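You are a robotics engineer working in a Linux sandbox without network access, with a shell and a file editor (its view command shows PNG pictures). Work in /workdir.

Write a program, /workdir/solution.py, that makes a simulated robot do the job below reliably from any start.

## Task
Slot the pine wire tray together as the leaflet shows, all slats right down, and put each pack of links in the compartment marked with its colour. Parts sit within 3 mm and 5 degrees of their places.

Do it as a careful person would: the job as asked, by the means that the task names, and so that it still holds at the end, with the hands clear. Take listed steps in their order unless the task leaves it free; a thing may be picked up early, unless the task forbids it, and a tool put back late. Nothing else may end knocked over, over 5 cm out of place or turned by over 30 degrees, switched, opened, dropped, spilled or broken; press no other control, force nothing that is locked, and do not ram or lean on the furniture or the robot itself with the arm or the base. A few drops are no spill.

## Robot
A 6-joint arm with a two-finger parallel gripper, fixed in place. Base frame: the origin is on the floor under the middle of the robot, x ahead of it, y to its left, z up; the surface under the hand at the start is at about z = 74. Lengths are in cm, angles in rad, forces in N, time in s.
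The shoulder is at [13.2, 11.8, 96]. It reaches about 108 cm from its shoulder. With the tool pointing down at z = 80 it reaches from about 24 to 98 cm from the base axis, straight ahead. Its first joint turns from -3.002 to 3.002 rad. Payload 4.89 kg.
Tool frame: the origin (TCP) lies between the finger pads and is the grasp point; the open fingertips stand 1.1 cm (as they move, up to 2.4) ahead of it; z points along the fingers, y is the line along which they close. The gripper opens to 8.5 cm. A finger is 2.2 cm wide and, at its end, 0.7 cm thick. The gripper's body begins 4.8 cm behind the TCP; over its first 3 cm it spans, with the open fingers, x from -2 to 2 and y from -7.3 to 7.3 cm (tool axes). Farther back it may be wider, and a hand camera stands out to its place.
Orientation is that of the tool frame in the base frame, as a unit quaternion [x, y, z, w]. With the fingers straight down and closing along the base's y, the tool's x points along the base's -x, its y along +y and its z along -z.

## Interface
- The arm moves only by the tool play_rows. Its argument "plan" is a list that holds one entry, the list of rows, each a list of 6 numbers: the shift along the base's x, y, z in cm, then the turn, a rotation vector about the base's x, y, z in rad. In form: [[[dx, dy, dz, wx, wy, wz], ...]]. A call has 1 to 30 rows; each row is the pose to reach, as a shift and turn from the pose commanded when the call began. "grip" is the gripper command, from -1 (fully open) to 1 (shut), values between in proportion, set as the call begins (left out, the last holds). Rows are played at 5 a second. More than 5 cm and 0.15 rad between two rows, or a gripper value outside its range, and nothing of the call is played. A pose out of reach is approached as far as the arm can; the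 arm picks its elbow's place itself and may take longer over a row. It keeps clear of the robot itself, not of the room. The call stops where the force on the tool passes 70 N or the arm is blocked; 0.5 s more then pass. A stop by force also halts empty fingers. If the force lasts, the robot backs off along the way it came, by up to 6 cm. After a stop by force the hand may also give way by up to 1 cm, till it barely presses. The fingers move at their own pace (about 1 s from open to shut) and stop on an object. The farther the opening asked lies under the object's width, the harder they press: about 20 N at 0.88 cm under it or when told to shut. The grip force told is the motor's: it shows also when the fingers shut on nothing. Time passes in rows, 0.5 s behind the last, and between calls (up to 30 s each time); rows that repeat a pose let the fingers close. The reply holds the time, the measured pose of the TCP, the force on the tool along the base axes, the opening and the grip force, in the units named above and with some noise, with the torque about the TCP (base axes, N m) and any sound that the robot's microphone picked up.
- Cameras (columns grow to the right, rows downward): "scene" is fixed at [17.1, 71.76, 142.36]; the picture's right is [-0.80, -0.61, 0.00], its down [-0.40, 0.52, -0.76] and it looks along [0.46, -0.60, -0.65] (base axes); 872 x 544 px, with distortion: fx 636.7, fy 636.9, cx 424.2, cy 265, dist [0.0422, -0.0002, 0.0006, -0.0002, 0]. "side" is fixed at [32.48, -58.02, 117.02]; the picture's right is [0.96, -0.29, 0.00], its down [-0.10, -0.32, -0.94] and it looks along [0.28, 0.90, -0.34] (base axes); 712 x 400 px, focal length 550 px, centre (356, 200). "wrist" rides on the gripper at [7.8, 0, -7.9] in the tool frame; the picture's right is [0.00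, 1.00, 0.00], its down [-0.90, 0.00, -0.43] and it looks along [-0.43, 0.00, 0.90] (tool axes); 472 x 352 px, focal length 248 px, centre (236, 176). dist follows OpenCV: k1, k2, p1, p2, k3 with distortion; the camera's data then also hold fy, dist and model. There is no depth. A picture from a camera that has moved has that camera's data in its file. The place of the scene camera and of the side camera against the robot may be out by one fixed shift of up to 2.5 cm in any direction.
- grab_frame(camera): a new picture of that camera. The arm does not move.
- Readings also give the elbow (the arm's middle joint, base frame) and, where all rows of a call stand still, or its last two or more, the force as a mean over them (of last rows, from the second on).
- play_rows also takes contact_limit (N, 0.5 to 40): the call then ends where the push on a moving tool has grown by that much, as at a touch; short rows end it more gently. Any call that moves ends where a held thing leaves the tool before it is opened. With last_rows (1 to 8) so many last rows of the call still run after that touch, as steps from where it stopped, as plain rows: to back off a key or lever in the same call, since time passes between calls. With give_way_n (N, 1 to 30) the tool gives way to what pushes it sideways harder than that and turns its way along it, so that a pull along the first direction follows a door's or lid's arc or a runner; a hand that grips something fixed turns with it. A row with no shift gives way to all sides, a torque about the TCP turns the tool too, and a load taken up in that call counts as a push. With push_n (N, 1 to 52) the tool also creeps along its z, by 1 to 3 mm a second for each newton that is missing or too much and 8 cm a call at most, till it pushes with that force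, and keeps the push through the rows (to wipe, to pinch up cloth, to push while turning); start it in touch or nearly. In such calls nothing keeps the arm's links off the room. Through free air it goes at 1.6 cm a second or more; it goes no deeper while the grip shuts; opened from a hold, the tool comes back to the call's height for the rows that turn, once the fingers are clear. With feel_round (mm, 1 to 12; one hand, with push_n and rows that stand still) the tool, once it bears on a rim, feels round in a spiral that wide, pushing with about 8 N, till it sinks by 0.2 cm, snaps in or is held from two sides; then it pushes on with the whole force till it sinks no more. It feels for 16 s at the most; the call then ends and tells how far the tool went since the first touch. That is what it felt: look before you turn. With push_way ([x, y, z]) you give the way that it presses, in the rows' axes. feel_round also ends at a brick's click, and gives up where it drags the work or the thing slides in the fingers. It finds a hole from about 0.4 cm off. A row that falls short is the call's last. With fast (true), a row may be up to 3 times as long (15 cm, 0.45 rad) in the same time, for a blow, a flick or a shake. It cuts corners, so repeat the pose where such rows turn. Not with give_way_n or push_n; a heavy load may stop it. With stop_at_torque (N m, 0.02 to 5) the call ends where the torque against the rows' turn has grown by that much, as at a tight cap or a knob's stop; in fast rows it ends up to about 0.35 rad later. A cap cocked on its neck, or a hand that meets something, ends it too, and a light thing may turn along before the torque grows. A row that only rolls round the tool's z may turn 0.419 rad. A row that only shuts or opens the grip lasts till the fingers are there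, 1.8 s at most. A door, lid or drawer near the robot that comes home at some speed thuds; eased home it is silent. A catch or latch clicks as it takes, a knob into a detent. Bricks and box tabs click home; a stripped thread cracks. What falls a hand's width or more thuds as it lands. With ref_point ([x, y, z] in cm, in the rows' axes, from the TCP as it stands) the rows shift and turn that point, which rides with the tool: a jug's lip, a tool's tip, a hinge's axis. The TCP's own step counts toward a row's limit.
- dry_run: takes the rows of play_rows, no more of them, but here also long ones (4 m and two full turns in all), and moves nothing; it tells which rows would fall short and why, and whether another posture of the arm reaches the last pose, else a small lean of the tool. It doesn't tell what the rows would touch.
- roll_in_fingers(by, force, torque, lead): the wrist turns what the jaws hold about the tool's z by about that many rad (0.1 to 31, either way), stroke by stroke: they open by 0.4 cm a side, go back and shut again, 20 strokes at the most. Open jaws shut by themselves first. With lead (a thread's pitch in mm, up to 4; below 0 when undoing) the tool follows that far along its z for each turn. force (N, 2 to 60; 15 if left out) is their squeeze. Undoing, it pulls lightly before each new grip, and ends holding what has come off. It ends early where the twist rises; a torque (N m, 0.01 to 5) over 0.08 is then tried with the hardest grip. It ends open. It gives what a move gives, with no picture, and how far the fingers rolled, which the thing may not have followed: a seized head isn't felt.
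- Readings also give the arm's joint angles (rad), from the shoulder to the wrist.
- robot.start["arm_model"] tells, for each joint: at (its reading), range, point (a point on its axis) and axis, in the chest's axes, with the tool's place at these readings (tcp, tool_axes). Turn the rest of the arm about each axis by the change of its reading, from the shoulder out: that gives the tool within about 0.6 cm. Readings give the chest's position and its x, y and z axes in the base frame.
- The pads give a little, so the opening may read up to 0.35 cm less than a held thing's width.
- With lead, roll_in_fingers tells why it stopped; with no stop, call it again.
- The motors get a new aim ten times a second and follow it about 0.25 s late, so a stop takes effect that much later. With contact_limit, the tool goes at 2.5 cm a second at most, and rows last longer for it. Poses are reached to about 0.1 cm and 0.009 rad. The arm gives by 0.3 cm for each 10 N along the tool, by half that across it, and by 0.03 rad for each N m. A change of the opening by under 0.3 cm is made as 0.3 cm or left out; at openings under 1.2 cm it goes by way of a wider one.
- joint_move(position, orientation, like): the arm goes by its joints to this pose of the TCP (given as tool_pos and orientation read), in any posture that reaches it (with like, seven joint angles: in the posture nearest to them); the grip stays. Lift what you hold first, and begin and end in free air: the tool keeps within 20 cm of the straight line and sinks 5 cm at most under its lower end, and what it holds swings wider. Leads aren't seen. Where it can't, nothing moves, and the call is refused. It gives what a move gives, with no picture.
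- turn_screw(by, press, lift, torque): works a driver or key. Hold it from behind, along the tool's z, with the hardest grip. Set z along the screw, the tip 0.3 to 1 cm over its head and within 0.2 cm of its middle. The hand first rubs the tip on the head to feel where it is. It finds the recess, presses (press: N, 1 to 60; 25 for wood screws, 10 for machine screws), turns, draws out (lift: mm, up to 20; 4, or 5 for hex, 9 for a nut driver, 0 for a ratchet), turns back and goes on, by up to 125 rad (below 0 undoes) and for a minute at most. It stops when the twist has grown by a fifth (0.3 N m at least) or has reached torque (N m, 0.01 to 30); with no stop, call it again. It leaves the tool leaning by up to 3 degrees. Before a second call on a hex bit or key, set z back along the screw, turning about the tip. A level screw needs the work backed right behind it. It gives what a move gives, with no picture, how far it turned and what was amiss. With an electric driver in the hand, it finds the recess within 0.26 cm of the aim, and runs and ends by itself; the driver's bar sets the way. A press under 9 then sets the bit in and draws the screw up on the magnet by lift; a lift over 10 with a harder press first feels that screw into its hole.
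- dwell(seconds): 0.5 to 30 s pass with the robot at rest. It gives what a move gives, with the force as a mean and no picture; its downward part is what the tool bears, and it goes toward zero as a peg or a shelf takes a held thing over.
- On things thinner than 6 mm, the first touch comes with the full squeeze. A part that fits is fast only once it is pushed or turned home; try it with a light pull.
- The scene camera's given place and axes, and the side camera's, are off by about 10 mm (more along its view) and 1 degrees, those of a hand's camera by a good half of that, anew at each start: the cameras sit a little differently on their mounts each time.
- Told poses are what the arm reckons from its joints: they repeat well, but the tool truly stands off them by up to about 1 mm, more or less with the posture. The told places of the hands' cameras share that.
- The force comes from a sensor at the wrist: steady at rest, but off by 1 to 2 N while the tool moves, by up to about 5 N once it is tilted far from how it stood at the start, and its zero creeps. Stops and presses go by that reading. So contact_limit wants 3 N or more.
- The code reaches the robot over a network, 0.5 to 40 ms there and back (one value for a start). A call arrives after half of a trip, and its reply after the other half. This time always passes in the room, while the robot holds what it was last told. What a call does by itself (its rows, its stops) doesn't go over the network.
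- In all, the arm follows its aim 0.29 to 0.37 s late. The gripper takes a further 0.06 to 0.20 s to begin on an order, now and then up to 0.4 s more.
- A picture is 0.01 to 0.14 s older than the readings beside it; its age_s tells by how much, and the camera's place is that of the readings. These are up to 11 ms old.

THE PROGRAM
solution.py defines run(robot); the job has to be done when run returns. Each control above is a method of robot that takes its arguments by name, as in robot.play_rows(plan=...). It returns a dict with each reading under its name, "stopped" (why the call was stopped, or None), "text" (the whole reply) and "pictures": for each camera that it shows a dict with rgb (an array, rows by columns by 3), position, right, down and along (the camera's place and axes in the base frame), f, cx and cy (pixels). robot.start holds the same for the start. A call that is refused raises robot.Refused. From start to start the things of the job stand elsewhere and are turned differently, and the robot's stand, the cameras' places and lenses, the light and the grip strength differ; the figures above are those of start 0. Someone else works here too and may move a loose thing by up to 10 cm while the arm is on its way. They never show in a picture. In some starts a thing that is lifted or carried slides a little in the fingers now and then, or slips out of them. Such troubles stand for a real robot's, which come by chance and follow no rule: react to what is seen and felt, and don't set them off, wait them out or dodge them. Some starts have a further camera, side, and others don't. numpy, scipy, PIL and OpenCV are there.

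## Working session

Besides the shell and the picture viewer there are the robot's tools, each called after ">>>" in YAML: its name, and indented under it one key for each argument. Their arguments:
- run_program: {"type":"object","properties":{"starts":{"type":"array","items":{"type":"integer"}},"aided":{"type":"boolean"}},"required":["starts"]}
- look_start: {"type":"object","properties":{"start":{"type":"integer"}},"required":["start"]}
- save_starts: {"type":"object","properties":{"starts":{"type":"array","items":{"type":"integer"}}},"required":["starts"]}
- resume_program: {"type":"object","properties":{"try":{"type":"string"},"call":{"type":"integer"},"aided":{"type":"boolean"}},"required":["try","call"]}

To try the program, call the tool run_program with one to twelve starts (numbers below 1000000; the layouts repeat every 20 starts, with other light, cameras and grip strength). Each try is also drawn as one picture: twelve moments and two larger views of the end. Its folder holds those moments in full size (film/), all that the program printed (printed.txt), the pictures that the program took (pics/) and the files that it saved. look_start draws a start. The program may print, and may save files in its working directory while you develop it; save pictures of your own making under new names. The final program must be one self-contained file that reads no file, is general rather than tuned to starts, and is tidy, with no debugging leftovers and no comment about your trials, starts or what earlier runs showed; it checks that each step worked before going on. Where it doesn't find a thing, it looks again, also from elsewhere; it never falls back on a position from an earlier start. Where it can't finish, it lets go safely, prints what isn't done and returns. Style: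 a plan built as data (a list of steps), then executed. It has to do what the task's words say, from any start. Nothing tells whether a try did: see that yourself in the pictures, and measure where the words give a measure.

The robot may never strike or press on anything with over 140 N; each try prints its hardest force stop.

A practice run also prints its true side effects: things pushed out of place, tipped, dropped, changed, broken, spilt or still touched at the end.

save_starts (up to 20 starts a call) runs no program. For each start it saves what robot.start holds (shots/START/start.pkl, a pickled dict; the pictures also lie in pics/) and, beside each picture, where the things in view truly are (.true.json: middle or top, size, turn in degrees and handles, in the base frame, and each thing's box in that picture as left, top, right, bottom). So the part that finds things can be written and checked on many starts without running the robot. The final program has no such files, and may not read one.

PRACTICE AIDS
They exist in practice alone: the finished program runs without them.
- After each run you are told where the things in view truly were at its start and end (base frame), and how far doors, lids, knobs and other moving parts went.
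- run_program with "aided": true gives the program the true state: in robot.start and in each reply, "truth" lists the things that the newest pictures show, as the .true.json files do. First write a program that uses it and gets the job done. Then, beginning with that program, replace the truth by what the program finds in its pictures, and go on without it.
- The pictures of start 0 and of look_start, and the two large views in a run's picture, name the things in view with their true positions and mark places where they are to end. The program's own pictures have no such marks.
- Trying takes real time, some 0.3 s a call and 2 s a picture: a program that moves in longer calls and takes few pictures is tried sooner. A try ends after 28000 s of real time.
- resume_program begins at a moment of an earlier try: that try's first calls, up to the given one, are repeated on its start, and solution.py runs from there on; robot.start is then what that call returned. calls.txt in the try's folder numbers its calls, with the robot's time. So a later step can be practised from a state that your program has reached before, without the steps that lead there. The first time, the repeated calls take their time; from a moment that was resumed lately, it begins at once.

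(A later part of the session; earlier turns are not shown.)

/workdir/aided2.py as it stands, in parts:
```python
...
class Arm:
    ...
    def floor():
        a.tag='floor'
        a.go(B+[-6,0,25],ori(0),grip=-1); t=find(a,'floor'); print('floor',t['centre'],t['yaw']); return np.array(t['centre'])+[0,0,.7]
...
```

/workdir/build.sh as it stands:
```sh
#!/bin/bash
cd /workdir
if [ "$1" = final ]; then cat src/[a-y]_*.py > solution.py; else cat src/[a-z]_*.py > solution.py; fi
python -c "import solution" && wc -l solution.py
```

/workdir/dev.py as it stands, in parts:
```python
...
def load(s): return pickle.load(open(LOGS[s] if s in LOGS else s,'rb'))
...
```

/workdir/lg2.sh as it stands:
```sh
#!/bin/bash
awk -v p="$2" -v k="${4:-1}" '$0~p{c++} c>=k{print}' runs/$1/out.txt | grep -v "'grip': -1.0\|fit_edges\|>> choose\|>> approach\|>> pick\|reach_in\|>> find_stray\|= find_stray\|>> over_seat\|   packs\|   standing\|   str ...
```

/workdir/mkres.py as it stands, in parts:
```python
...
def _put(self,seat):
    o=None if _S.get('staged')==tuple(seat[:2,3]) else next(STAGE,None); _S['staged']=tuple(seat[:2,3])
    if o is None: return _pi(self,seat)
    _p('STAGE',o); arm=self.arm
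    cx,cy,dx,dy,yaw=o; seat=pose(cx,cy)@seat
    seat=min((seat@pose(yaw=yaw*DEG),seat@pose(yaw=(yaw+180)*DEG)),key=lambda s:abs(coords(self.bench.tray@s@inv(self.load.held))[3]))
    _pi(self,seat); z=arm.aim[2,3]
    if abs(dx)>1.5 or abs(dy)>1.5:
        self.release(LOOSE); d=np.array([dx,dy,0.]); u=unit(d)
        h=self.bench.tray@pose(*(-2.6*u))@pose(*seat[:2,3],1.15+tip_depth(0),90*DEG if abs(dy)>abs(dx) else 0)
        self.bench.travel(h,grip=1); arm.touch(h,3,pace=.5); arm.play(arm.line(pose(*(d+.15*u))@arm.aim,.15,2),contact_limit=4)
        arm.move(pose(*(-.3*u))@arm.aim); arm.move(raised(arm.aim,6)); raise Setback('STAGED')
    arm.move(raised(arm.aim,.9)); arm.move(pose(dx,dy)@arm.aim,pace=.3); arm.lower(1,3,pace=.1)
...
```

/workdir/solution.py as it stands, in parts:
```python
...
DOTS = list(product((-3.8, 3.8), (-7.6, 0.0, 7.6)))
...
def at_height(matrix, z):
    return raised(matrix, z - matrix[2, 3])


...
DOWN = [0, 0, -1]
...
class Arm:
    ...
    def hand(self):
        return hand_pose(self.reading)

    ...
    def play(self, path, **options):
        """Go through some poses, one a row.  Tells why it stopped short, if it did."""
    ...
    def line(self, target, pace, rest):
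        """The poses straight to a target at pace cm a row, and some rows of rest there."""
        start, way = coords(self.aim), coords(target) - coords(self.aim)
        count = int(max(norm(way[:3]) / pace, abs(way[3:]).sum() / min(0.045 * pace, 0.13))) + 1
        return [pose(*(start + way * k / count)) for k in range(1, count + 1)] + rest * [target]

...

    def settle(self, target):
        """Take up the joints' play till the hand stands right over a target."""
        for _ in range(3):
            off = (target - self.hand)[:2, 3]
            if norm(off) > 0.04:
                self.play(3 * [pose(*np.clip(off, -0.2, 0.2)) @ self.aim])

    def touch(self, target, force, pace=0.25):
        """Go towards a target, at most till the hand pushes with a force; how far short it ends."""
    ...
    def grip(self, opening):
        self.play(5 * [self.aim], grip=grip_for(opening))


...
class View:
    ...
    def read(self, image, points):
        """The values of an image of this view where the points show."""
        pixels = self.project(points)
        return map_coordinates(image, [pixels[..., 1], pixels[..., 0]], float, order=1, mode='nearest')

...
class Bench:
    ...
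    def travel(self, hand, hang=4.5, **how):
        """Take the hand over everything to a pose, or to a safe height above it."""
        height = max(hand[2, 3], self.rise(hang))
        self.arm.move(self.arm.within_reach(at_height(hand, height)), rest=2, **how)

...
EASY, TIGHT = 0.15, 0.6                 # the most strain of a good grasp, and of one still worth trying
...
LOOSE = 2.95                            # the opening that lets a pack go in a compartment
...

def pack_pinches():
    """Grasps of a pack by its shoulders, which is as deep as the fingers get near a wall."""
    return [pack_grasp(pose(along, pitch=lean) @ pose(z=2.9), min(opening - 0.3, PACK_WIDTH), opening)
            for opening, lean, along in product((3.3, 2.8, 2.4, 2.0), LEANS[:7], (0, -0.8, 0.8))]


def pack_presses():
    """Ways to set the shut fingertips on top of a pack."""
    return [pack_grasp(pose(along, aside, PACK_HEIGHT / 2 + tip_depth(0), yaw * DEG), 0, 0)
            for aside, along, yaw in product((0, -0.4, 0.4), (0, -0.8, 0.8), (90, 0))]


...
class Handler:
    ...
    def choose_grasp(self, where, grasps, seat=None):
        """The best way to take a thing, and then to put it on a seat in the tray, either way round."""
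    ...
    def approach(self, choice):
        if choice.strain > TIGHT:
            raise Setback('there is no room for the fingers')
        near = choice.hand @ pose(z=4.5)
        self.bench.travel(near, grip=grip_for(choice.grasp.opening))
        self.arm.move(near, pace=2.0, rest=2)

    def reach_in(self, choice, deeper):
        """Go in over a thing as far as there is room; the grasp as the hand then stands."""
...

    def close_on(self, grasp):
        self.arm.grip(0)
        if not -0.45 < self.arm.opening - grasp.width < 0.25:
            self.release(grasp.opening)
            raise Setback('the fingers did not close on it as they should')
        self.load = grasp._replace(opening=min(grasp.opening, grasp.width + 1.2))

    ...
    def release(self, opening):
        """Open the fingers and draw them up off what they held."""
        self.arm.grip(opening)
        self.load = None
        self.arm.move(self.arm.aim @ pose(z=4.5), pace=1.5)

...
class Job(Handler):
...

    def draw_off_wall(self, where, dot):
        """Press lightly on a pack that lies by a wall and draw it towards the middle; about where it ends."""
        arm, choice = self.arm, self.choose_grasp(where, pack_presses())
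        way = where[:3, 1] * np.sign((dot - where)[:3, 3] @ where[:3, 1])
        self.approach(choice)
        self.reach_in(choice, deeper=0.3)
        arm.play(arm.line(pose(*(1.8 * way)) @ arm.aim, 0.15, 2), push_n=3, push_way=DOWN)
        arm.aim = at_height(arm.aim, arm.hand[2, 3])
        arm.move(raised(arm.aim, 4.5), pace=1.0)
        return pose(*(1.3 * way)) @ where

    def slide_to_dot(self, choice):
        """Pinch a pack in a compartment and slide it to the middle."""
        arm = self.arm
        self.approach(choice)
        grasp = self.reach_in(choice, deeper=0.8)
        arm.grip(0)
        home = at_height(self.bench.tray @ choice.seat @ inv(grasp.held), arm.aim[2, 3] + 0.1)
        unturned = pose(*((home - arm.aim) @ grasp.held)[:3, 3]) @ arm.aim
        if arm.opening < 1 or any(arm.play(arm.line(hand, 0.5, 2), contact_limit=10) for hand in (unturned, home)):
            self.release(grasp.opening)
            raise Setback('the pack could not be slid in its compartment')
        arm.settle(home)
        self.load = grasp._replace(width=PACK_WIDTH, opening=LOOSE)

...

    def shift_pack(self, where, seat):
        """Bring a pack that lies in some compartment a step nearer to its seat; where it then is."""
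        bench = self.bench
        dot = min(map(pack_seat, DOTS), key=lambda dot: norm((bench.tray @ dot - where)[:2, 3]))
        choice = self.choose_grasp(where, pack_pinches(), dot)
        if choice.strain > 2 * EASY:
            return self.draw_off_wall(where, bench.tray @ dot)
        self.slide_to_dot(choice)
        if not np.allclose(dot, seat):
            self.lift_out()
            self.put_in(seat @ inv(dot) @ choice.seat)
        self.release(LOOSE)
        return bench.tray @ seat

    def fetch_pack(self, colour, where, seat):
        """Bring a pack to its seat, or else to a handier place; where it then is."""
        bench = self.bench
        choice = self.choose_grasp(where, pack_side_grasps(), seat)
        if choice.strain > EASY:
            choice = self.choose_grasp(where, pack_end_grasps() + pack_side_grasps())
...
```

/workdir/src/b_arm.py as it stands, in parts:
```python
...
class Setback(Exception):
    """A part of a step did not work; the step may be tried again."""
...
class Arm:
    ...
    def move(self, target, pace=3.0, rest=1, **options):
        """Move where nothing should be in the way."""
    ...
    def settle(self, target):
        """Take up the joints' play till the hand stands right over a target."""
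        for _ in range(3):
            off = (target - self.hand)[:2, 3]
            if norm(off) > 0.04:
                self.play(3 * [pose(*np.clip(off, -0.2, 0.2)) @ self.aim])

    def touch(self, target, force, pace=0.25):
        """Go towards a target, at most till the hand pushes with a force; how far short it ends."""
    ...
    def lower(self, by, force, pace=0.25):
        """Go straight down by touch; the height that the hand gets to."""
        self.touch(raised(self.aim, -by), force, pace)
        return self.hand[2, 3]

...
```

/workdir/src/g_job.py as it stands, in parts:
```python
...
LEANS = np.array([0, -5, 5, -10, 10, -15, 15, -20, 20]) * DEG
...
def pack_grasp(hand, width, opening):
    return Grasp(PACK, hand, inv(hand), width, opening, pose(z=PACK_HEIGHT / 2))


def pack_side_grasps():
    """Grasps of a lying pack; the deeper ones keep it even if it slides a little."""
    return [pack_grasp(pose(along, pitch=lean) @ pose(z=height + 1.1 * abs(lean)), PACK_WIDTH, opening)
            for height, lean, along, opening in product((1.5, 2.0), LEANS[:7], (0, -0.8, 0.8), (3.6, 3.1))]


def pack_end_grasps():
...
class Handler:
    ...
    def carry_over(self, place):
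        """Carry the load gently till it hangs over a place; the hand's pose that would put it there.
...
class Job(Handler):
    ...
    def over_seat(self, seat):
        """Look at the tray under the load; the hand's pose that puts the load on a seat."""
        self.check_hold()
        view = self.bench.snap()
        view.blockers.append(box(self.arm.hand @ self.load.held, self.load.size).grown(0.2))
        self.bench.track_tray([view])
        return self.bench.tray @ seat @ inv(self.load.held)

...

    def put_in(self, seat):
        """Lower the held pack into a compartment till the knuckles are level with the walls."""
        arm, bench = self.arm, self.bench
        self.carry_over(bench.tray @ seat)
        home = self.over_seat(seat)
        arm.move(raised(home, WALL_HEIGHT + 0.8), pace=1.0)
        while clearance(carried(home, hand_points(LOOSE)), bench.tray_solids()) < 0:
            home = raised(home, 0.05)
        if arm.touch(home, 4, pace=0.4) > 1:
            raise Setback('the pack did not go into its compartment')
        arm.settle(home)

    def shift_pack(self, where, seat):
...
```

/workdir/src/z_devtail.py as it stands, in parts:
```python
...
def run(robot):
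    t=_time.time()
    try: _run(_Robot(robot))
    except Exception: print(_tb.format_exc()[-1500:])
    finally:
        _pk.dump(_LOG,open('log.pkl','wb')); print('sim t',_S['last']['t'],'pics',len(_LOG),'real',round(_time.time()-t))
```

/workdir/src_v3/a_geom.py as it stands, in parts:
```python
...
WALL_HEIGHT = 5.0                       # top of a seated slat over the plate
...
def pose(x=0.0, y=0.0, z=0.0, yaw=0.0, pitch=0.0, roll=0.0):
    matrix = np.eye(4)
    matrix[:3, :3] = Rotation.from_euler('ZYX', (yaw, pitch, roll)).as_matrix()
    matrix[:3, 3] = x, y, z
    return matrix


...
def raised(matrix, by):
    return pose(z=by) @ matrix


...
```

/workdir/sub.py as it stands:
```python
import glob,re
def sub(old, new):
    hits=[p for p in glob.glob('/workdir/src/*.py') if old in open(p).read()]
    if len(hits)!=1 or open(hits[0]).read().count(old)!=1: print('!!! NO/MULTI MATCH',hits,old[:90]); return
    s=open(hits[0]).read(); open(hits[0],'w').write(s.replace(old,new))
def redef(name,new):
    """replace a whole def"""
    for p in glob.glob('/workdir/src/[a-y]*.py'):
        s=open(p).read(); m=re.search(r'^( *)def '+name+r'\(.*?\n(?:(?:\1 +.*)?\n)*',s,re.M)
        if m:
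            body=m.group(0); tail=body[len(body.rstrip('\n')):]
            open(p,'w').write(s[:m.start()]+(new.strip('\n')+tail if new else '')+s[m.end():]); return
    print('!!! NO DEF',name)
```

```bash
cd /workdir && ./lg2.sh 022_start142 "fetch_pack white" 14; grep "= fit_pack\|= over_seat\|pack_in_place .* [TF]" runs/022_start142/out.txt | grep -B2 "pack_in_place .* [TF]" | grep -v "^--\|in_place" | head -12;  python mkres.py 021_start205
```

```text
>> fetch_pack white <62.53 38.47 76.06|-0.5 0.0 0.0> <-3.80 0.00 1.12|90.0 0.0 0.0>
= choose_grasp (0.00 ..<62.53 38.47 77.56|-0.5 0.0 0.0> <-3.80 0.00 1.12|-90.0 0.0 0.0>)
#149 <62.56 38.47 87.37|-0.5 -0.0 -0.1> F[-0.1, -0.5, 0.2] w3.57 {'grip': 0.15} 
#150 <62.58 38.47 82.04|-0.5 -0.0 -0.1> F[0.3, -0.5, 0.7] w3.57 {} 
#151 pic 39  white [62.5, 38.5, 76.1] yaw 0.0 tilt 0 inhand [-0.08  0.04 -5.94]
= fit_pack white (<62.50 38.43 76.06|-0.8 0.0 0.0> 0.90)
#152 <62.61 38.49 78.29|-0.5 -0.0 -0.1> F[0.6, -0.8, 0.7] w3.57 {'cont': 6} 
#153 <62.58 38.49 77.49|-0.5 -0.0 -0.1> F[-0.1, -0.1, 0.1] w3.57 {'cont': 4} 
#154 <62.58 38.49 77.51|-0.5 -0.0 -0.1> F[0.5, 0.2, 1.0] w2.55 {'grip': 1.0} 
#155 <62.60 38.47 80.44|-0.5 -0.0 -0.1> F[1.0, -0.2, -1.0] w2.55 {} 
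>> put_in <-3.80 0.00 1.12|-90.0 0.0 0.0>
#156 <62.57 38.46 86.30|-0.5 -0.0 -0.1> F[0.2, -1.1, -0.3] w0.0 {} STOP : the held thing left the too
PRINT put its pack in the near middle compartment: a move was cut short (stopped in row 4: the held thing left the tool; the comma
#157 <62.52 38.48 87.34|-0.5 -0.0 -0.1> F[-0.5, -0.9, -0.2] w0.0 {} 
   = over_seat <81.93 38.47 78.87|89.7 0.0 0.0>
   = fit_pack red (<82.11 38.46 77.47|89.7 0.0 0.0> 0.96)
   = over_seat <81.87 30.92 78.92|-90.3 0.0 0.0>
   = fit_pack blue (<82.02 31.02 77.47|87.4 0.0 0.0> 0.92)
   = over_seat <81.89 22.52 79.43|89.7 0.0 0.0>
   = fit_pack black (<81.88 23.36 77.47|89.3 0.0 0.0> 0.92)
   = over_seat <74.26 38.59 78.89|-90.3 0.0 0.0>
   = fit_pack green (<74.44 38.61 77.47|87.9 0.0 0.0> 0.81)
   = over_seat <74.25 30.95 78.89|-90.2 0.0 0.0>
   = fit_pack white (<74.40 30.97 77.47|88.5 0.0 0.0> 0.81)
   = over_seat <74.27 23.33 78.84|-90.2 0.0 0.0>
   = fit_pack yellow (<74.29 23.34 77.47|89.3 0.0 0.0> 0.87)
1649 solution.py
call 256
```

>>> resume_program:
  try: "021_start205"
  call: 256
  aided: true

```text
start 205: the program ran to its end; ended at 1042 s after 273 calls; force stops 0; side effects: none; picture: runs/023_start205/film.png
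truly, at the start (base frame, cm): long notched slat middle [79.5, 31.0, 77.9], turned 0.0 degrees; long notched slat middle [79.5, 35.5, 77.9], turned 0.0 degrees; long notched slat middle [79.5, 40.0, 77.9], turned 0.0 degrees; short notched slat middle [79.5, -7.0, 77.5], turned -90.0 degrees; short notched slat middle [79.5, -11.0, 77.5], turned -90.0 degrees; short notched slat middle [79.5, -15.0, 77.5], turned -90.0 degrees; short notched slat middle [79.5, -19.0, 77.5], turned -90.0 degrees; red link pack middle [67.5, 8.5, 76.1], turned 0.0 degrees; blue link pack middle [66.6, 26.8, 76.1], turned -173.0 degrees; black link pack middle [60.5, 11.2, 75.1], turned 112.0 degrees; green link pack middle [65.5, -1.5, 76.1], turned -154.0 degrees; white link pack middle [68.8, 16.3, 76.1], turned 58.0 degrees; yellow link pack middle [67.5, 3.5, 76.1], turned 0.0 degrees; tray kit board middle [79.5, 11.0, 75.3], turned -90.0 degrees; grooved pine floor middle [83.0, 11.0, 75.7], turned -90.0 degrees
truly, at the end (base frame, cm): long notched slat middle [90.6, 11.0, 78.5], turned 90.0 degrees; long notched slat middle [83.0, 11.0, 78.5], turned -90.0 degrees; long notched slat middle [75.4, 11.0, 78.5], turned 90.0 degrees; short notched slat middle [83.0, 22.4, 78.9], turned -90.0 degrees; short notched slat middle [83.0, -0.4, 78.9], turned -90.0 degrees; short notched slat middle [83.0, 14.8, 78.9], turned -90.0 degrees; short notched slat middle [83.0, 7.2, 78.9], turned -90.0 degrees; red link pack middle [86.8, 18.5, 77.5], turned -88.0 degrees; blue link pack middle [86.9, 11.0, 77.5], turned -89.0 degrees; black link pack middle [86.9, 3.4, 77.5], turned 89.0 degrees; green link pack middle [79.1, 18.6, 77.5], turned -90.0 degrees; white link pack middle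 [79.0, 11.0, 77.5], turned 90.0 degrees; yellow link pack middle [79.2, 3.5, 77.5], turned -88.0 degrees; tray kit board middle [79.5, 11.0, 75.3], turned -90.0 degrees; grooved pine floor middle [83.0, 11.0, 75.7], turned -90.0 degrees
far left: the red pack has moved
far left: (row 4: the held thing left the tool; the commanded pose is now t
far middle: (row 5: the held thing left the tool; the commanded pose is now
The tray is slotted together and stocked.
sim t 1041.8 pics 76 real 491
```

```bash
cd /workdir && cat > ed3.py <<'E'
from sub import *
redef('pack_side_grasps','''
def pack_side_grasps():
    """Grasps of a lying pack, no deeper than the walls of a compartment let the fingers go."""
    return [pack_grasp(pose(along, pitch=lean) @ pose(z=2.05), PACK_WIDTH, opening)
            for lean, along, opening in product(LEANS[:7], (0, -0.8, 0.8), (3.6, 3.1))]
''')
redef('put_in','''
    def put_in(self, seat):
        """Lower the held pack into a compartment till it touches the floor."""
        arm = self.arm
        self.carry_over(self.bench.tray @ seat)
        home = self.over_seat(seat)
        arm.move(raised(home, WALL_HEIGHT + 0.8), pace=1.0)
        if arm.touch(raised(home, 0.5), 4, pace=0.4) > 0.5:
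            raise Setback('the pack did not go into its compartment')
        arm.settle(home)
        arm.lower(0.7, 4, pace=0.15)
''')
E
python ed3.py; python mkres.py 021_start205 "[(0,0,.3,.2,3),(0,0,2.2,0,0),(-7.6,0,.5,0,0),(0,0,0,.4,80),(0,0,-2.2,0,0),(0,0,.4,-.2,40)]"
```

```text
1648 solution.py
call 256
```

>>> resume_program:
  try: "021_start205"
  call: 256
  aided: true

```text
start 205: the program ran to its end; ended at 2097 s after 875 calls; force stops 0; side effects: none; picture: runs/024_start205/film.png
truly, at the start (base frame, cm): long notched slat middle [79.5, 31.0, 77.9], turned 0.0 degrees; long notched slat middle [79.5, 35.5, 77.9], turned 0.0 degrees; long notched slat middle [79.5, 40.0, 77.9], turned 0.0 degrees; short notched slat middle [79.5, -7.0, 77.5], turned -90.0 degrees; short notched slat middle [79.5, -11.0, 77.5], turned -90.0 degrees; short notched slat middle [79.5, -15.0, 77.5], turned -90.0 degrees; short notched slat middle [79.5, -19.0, 77.5], turned -90.0 degrees; red link pack middle [67.5, 8.5, 76.1], turned 0.0 degrees; blue link pack middle [66.6, 26.8, 76.1], turned -173.0 degrees; black link pack middle [60.5, 11.2, 75.1], turned 112.0 degrees; green link pack middle [65.5, -1.5, 76.1], turned -154.0 degrees; white link pack middle [68.8, 16.3, 76.1], turned 58.0 degrees; yellow link pack middle [67.5, 3.5, 76.1], turned 0.0 degrees; tray kit board middle [79.5, 11.0, 75.3], turned -90.0 degrees; grooved pine floor middle [83.0, 11.0, 75.7], turned -90.0 degrees
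truly, at the end (base frame, cm): long notched slat middle [90.7, 11.0, 78.5], turned 90.0 degrees; long notched slat middle [83.1, 11.0, 78.5], turned -90.0 degrees; long notched slat middle [75.5, 11.0, 78.5], turned 90.0 degrees; short notched slat middle [83.1, 22.4, 78.9], turned -90.0 degrees; short notched slat middle [83.1, -0.4, 78.9], turned -90.0 degrees; short notched slat middle [83.1, 14.8, 78.9], turned -90.0 degrees; short notched slat middle [83.1, 7.2, 78.9], turned -90.0 degrees; red link pack middle [87.0, 18.6, 77.5], turned -90.0 degrees; blue link pack middle [86.8, 10.9, 77.5], turned 90.0 degrees; black link pack middle [86.8, 3.4, 77.5], turned 90.0 degrees; green link pack middle [79.3, 18.6, 77.5], turned 90.0 degrees; white link pack middle [79.2, 11.0, 77.5], turned -90.0 degrees; yellow link pack middle [79.3, 3.3, 77.5], turned -90.0 degrees; tray kit board middle [79.5, 11.0, 75.3], turned -90.0 degrees; grooved pine floor middle [83.0, 11.0, 75.7], turned -90.0 degrees
far left: the red pack has moved
far middle: STAGED
far right: the black pack is not where it was
far right: the fingers did not close on it as they should
near middle: STAGED
near middle: the pack could not be slid in its
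The tray is slotted together and stocked.
sim t 2096.8 pics 289 real 1637
```

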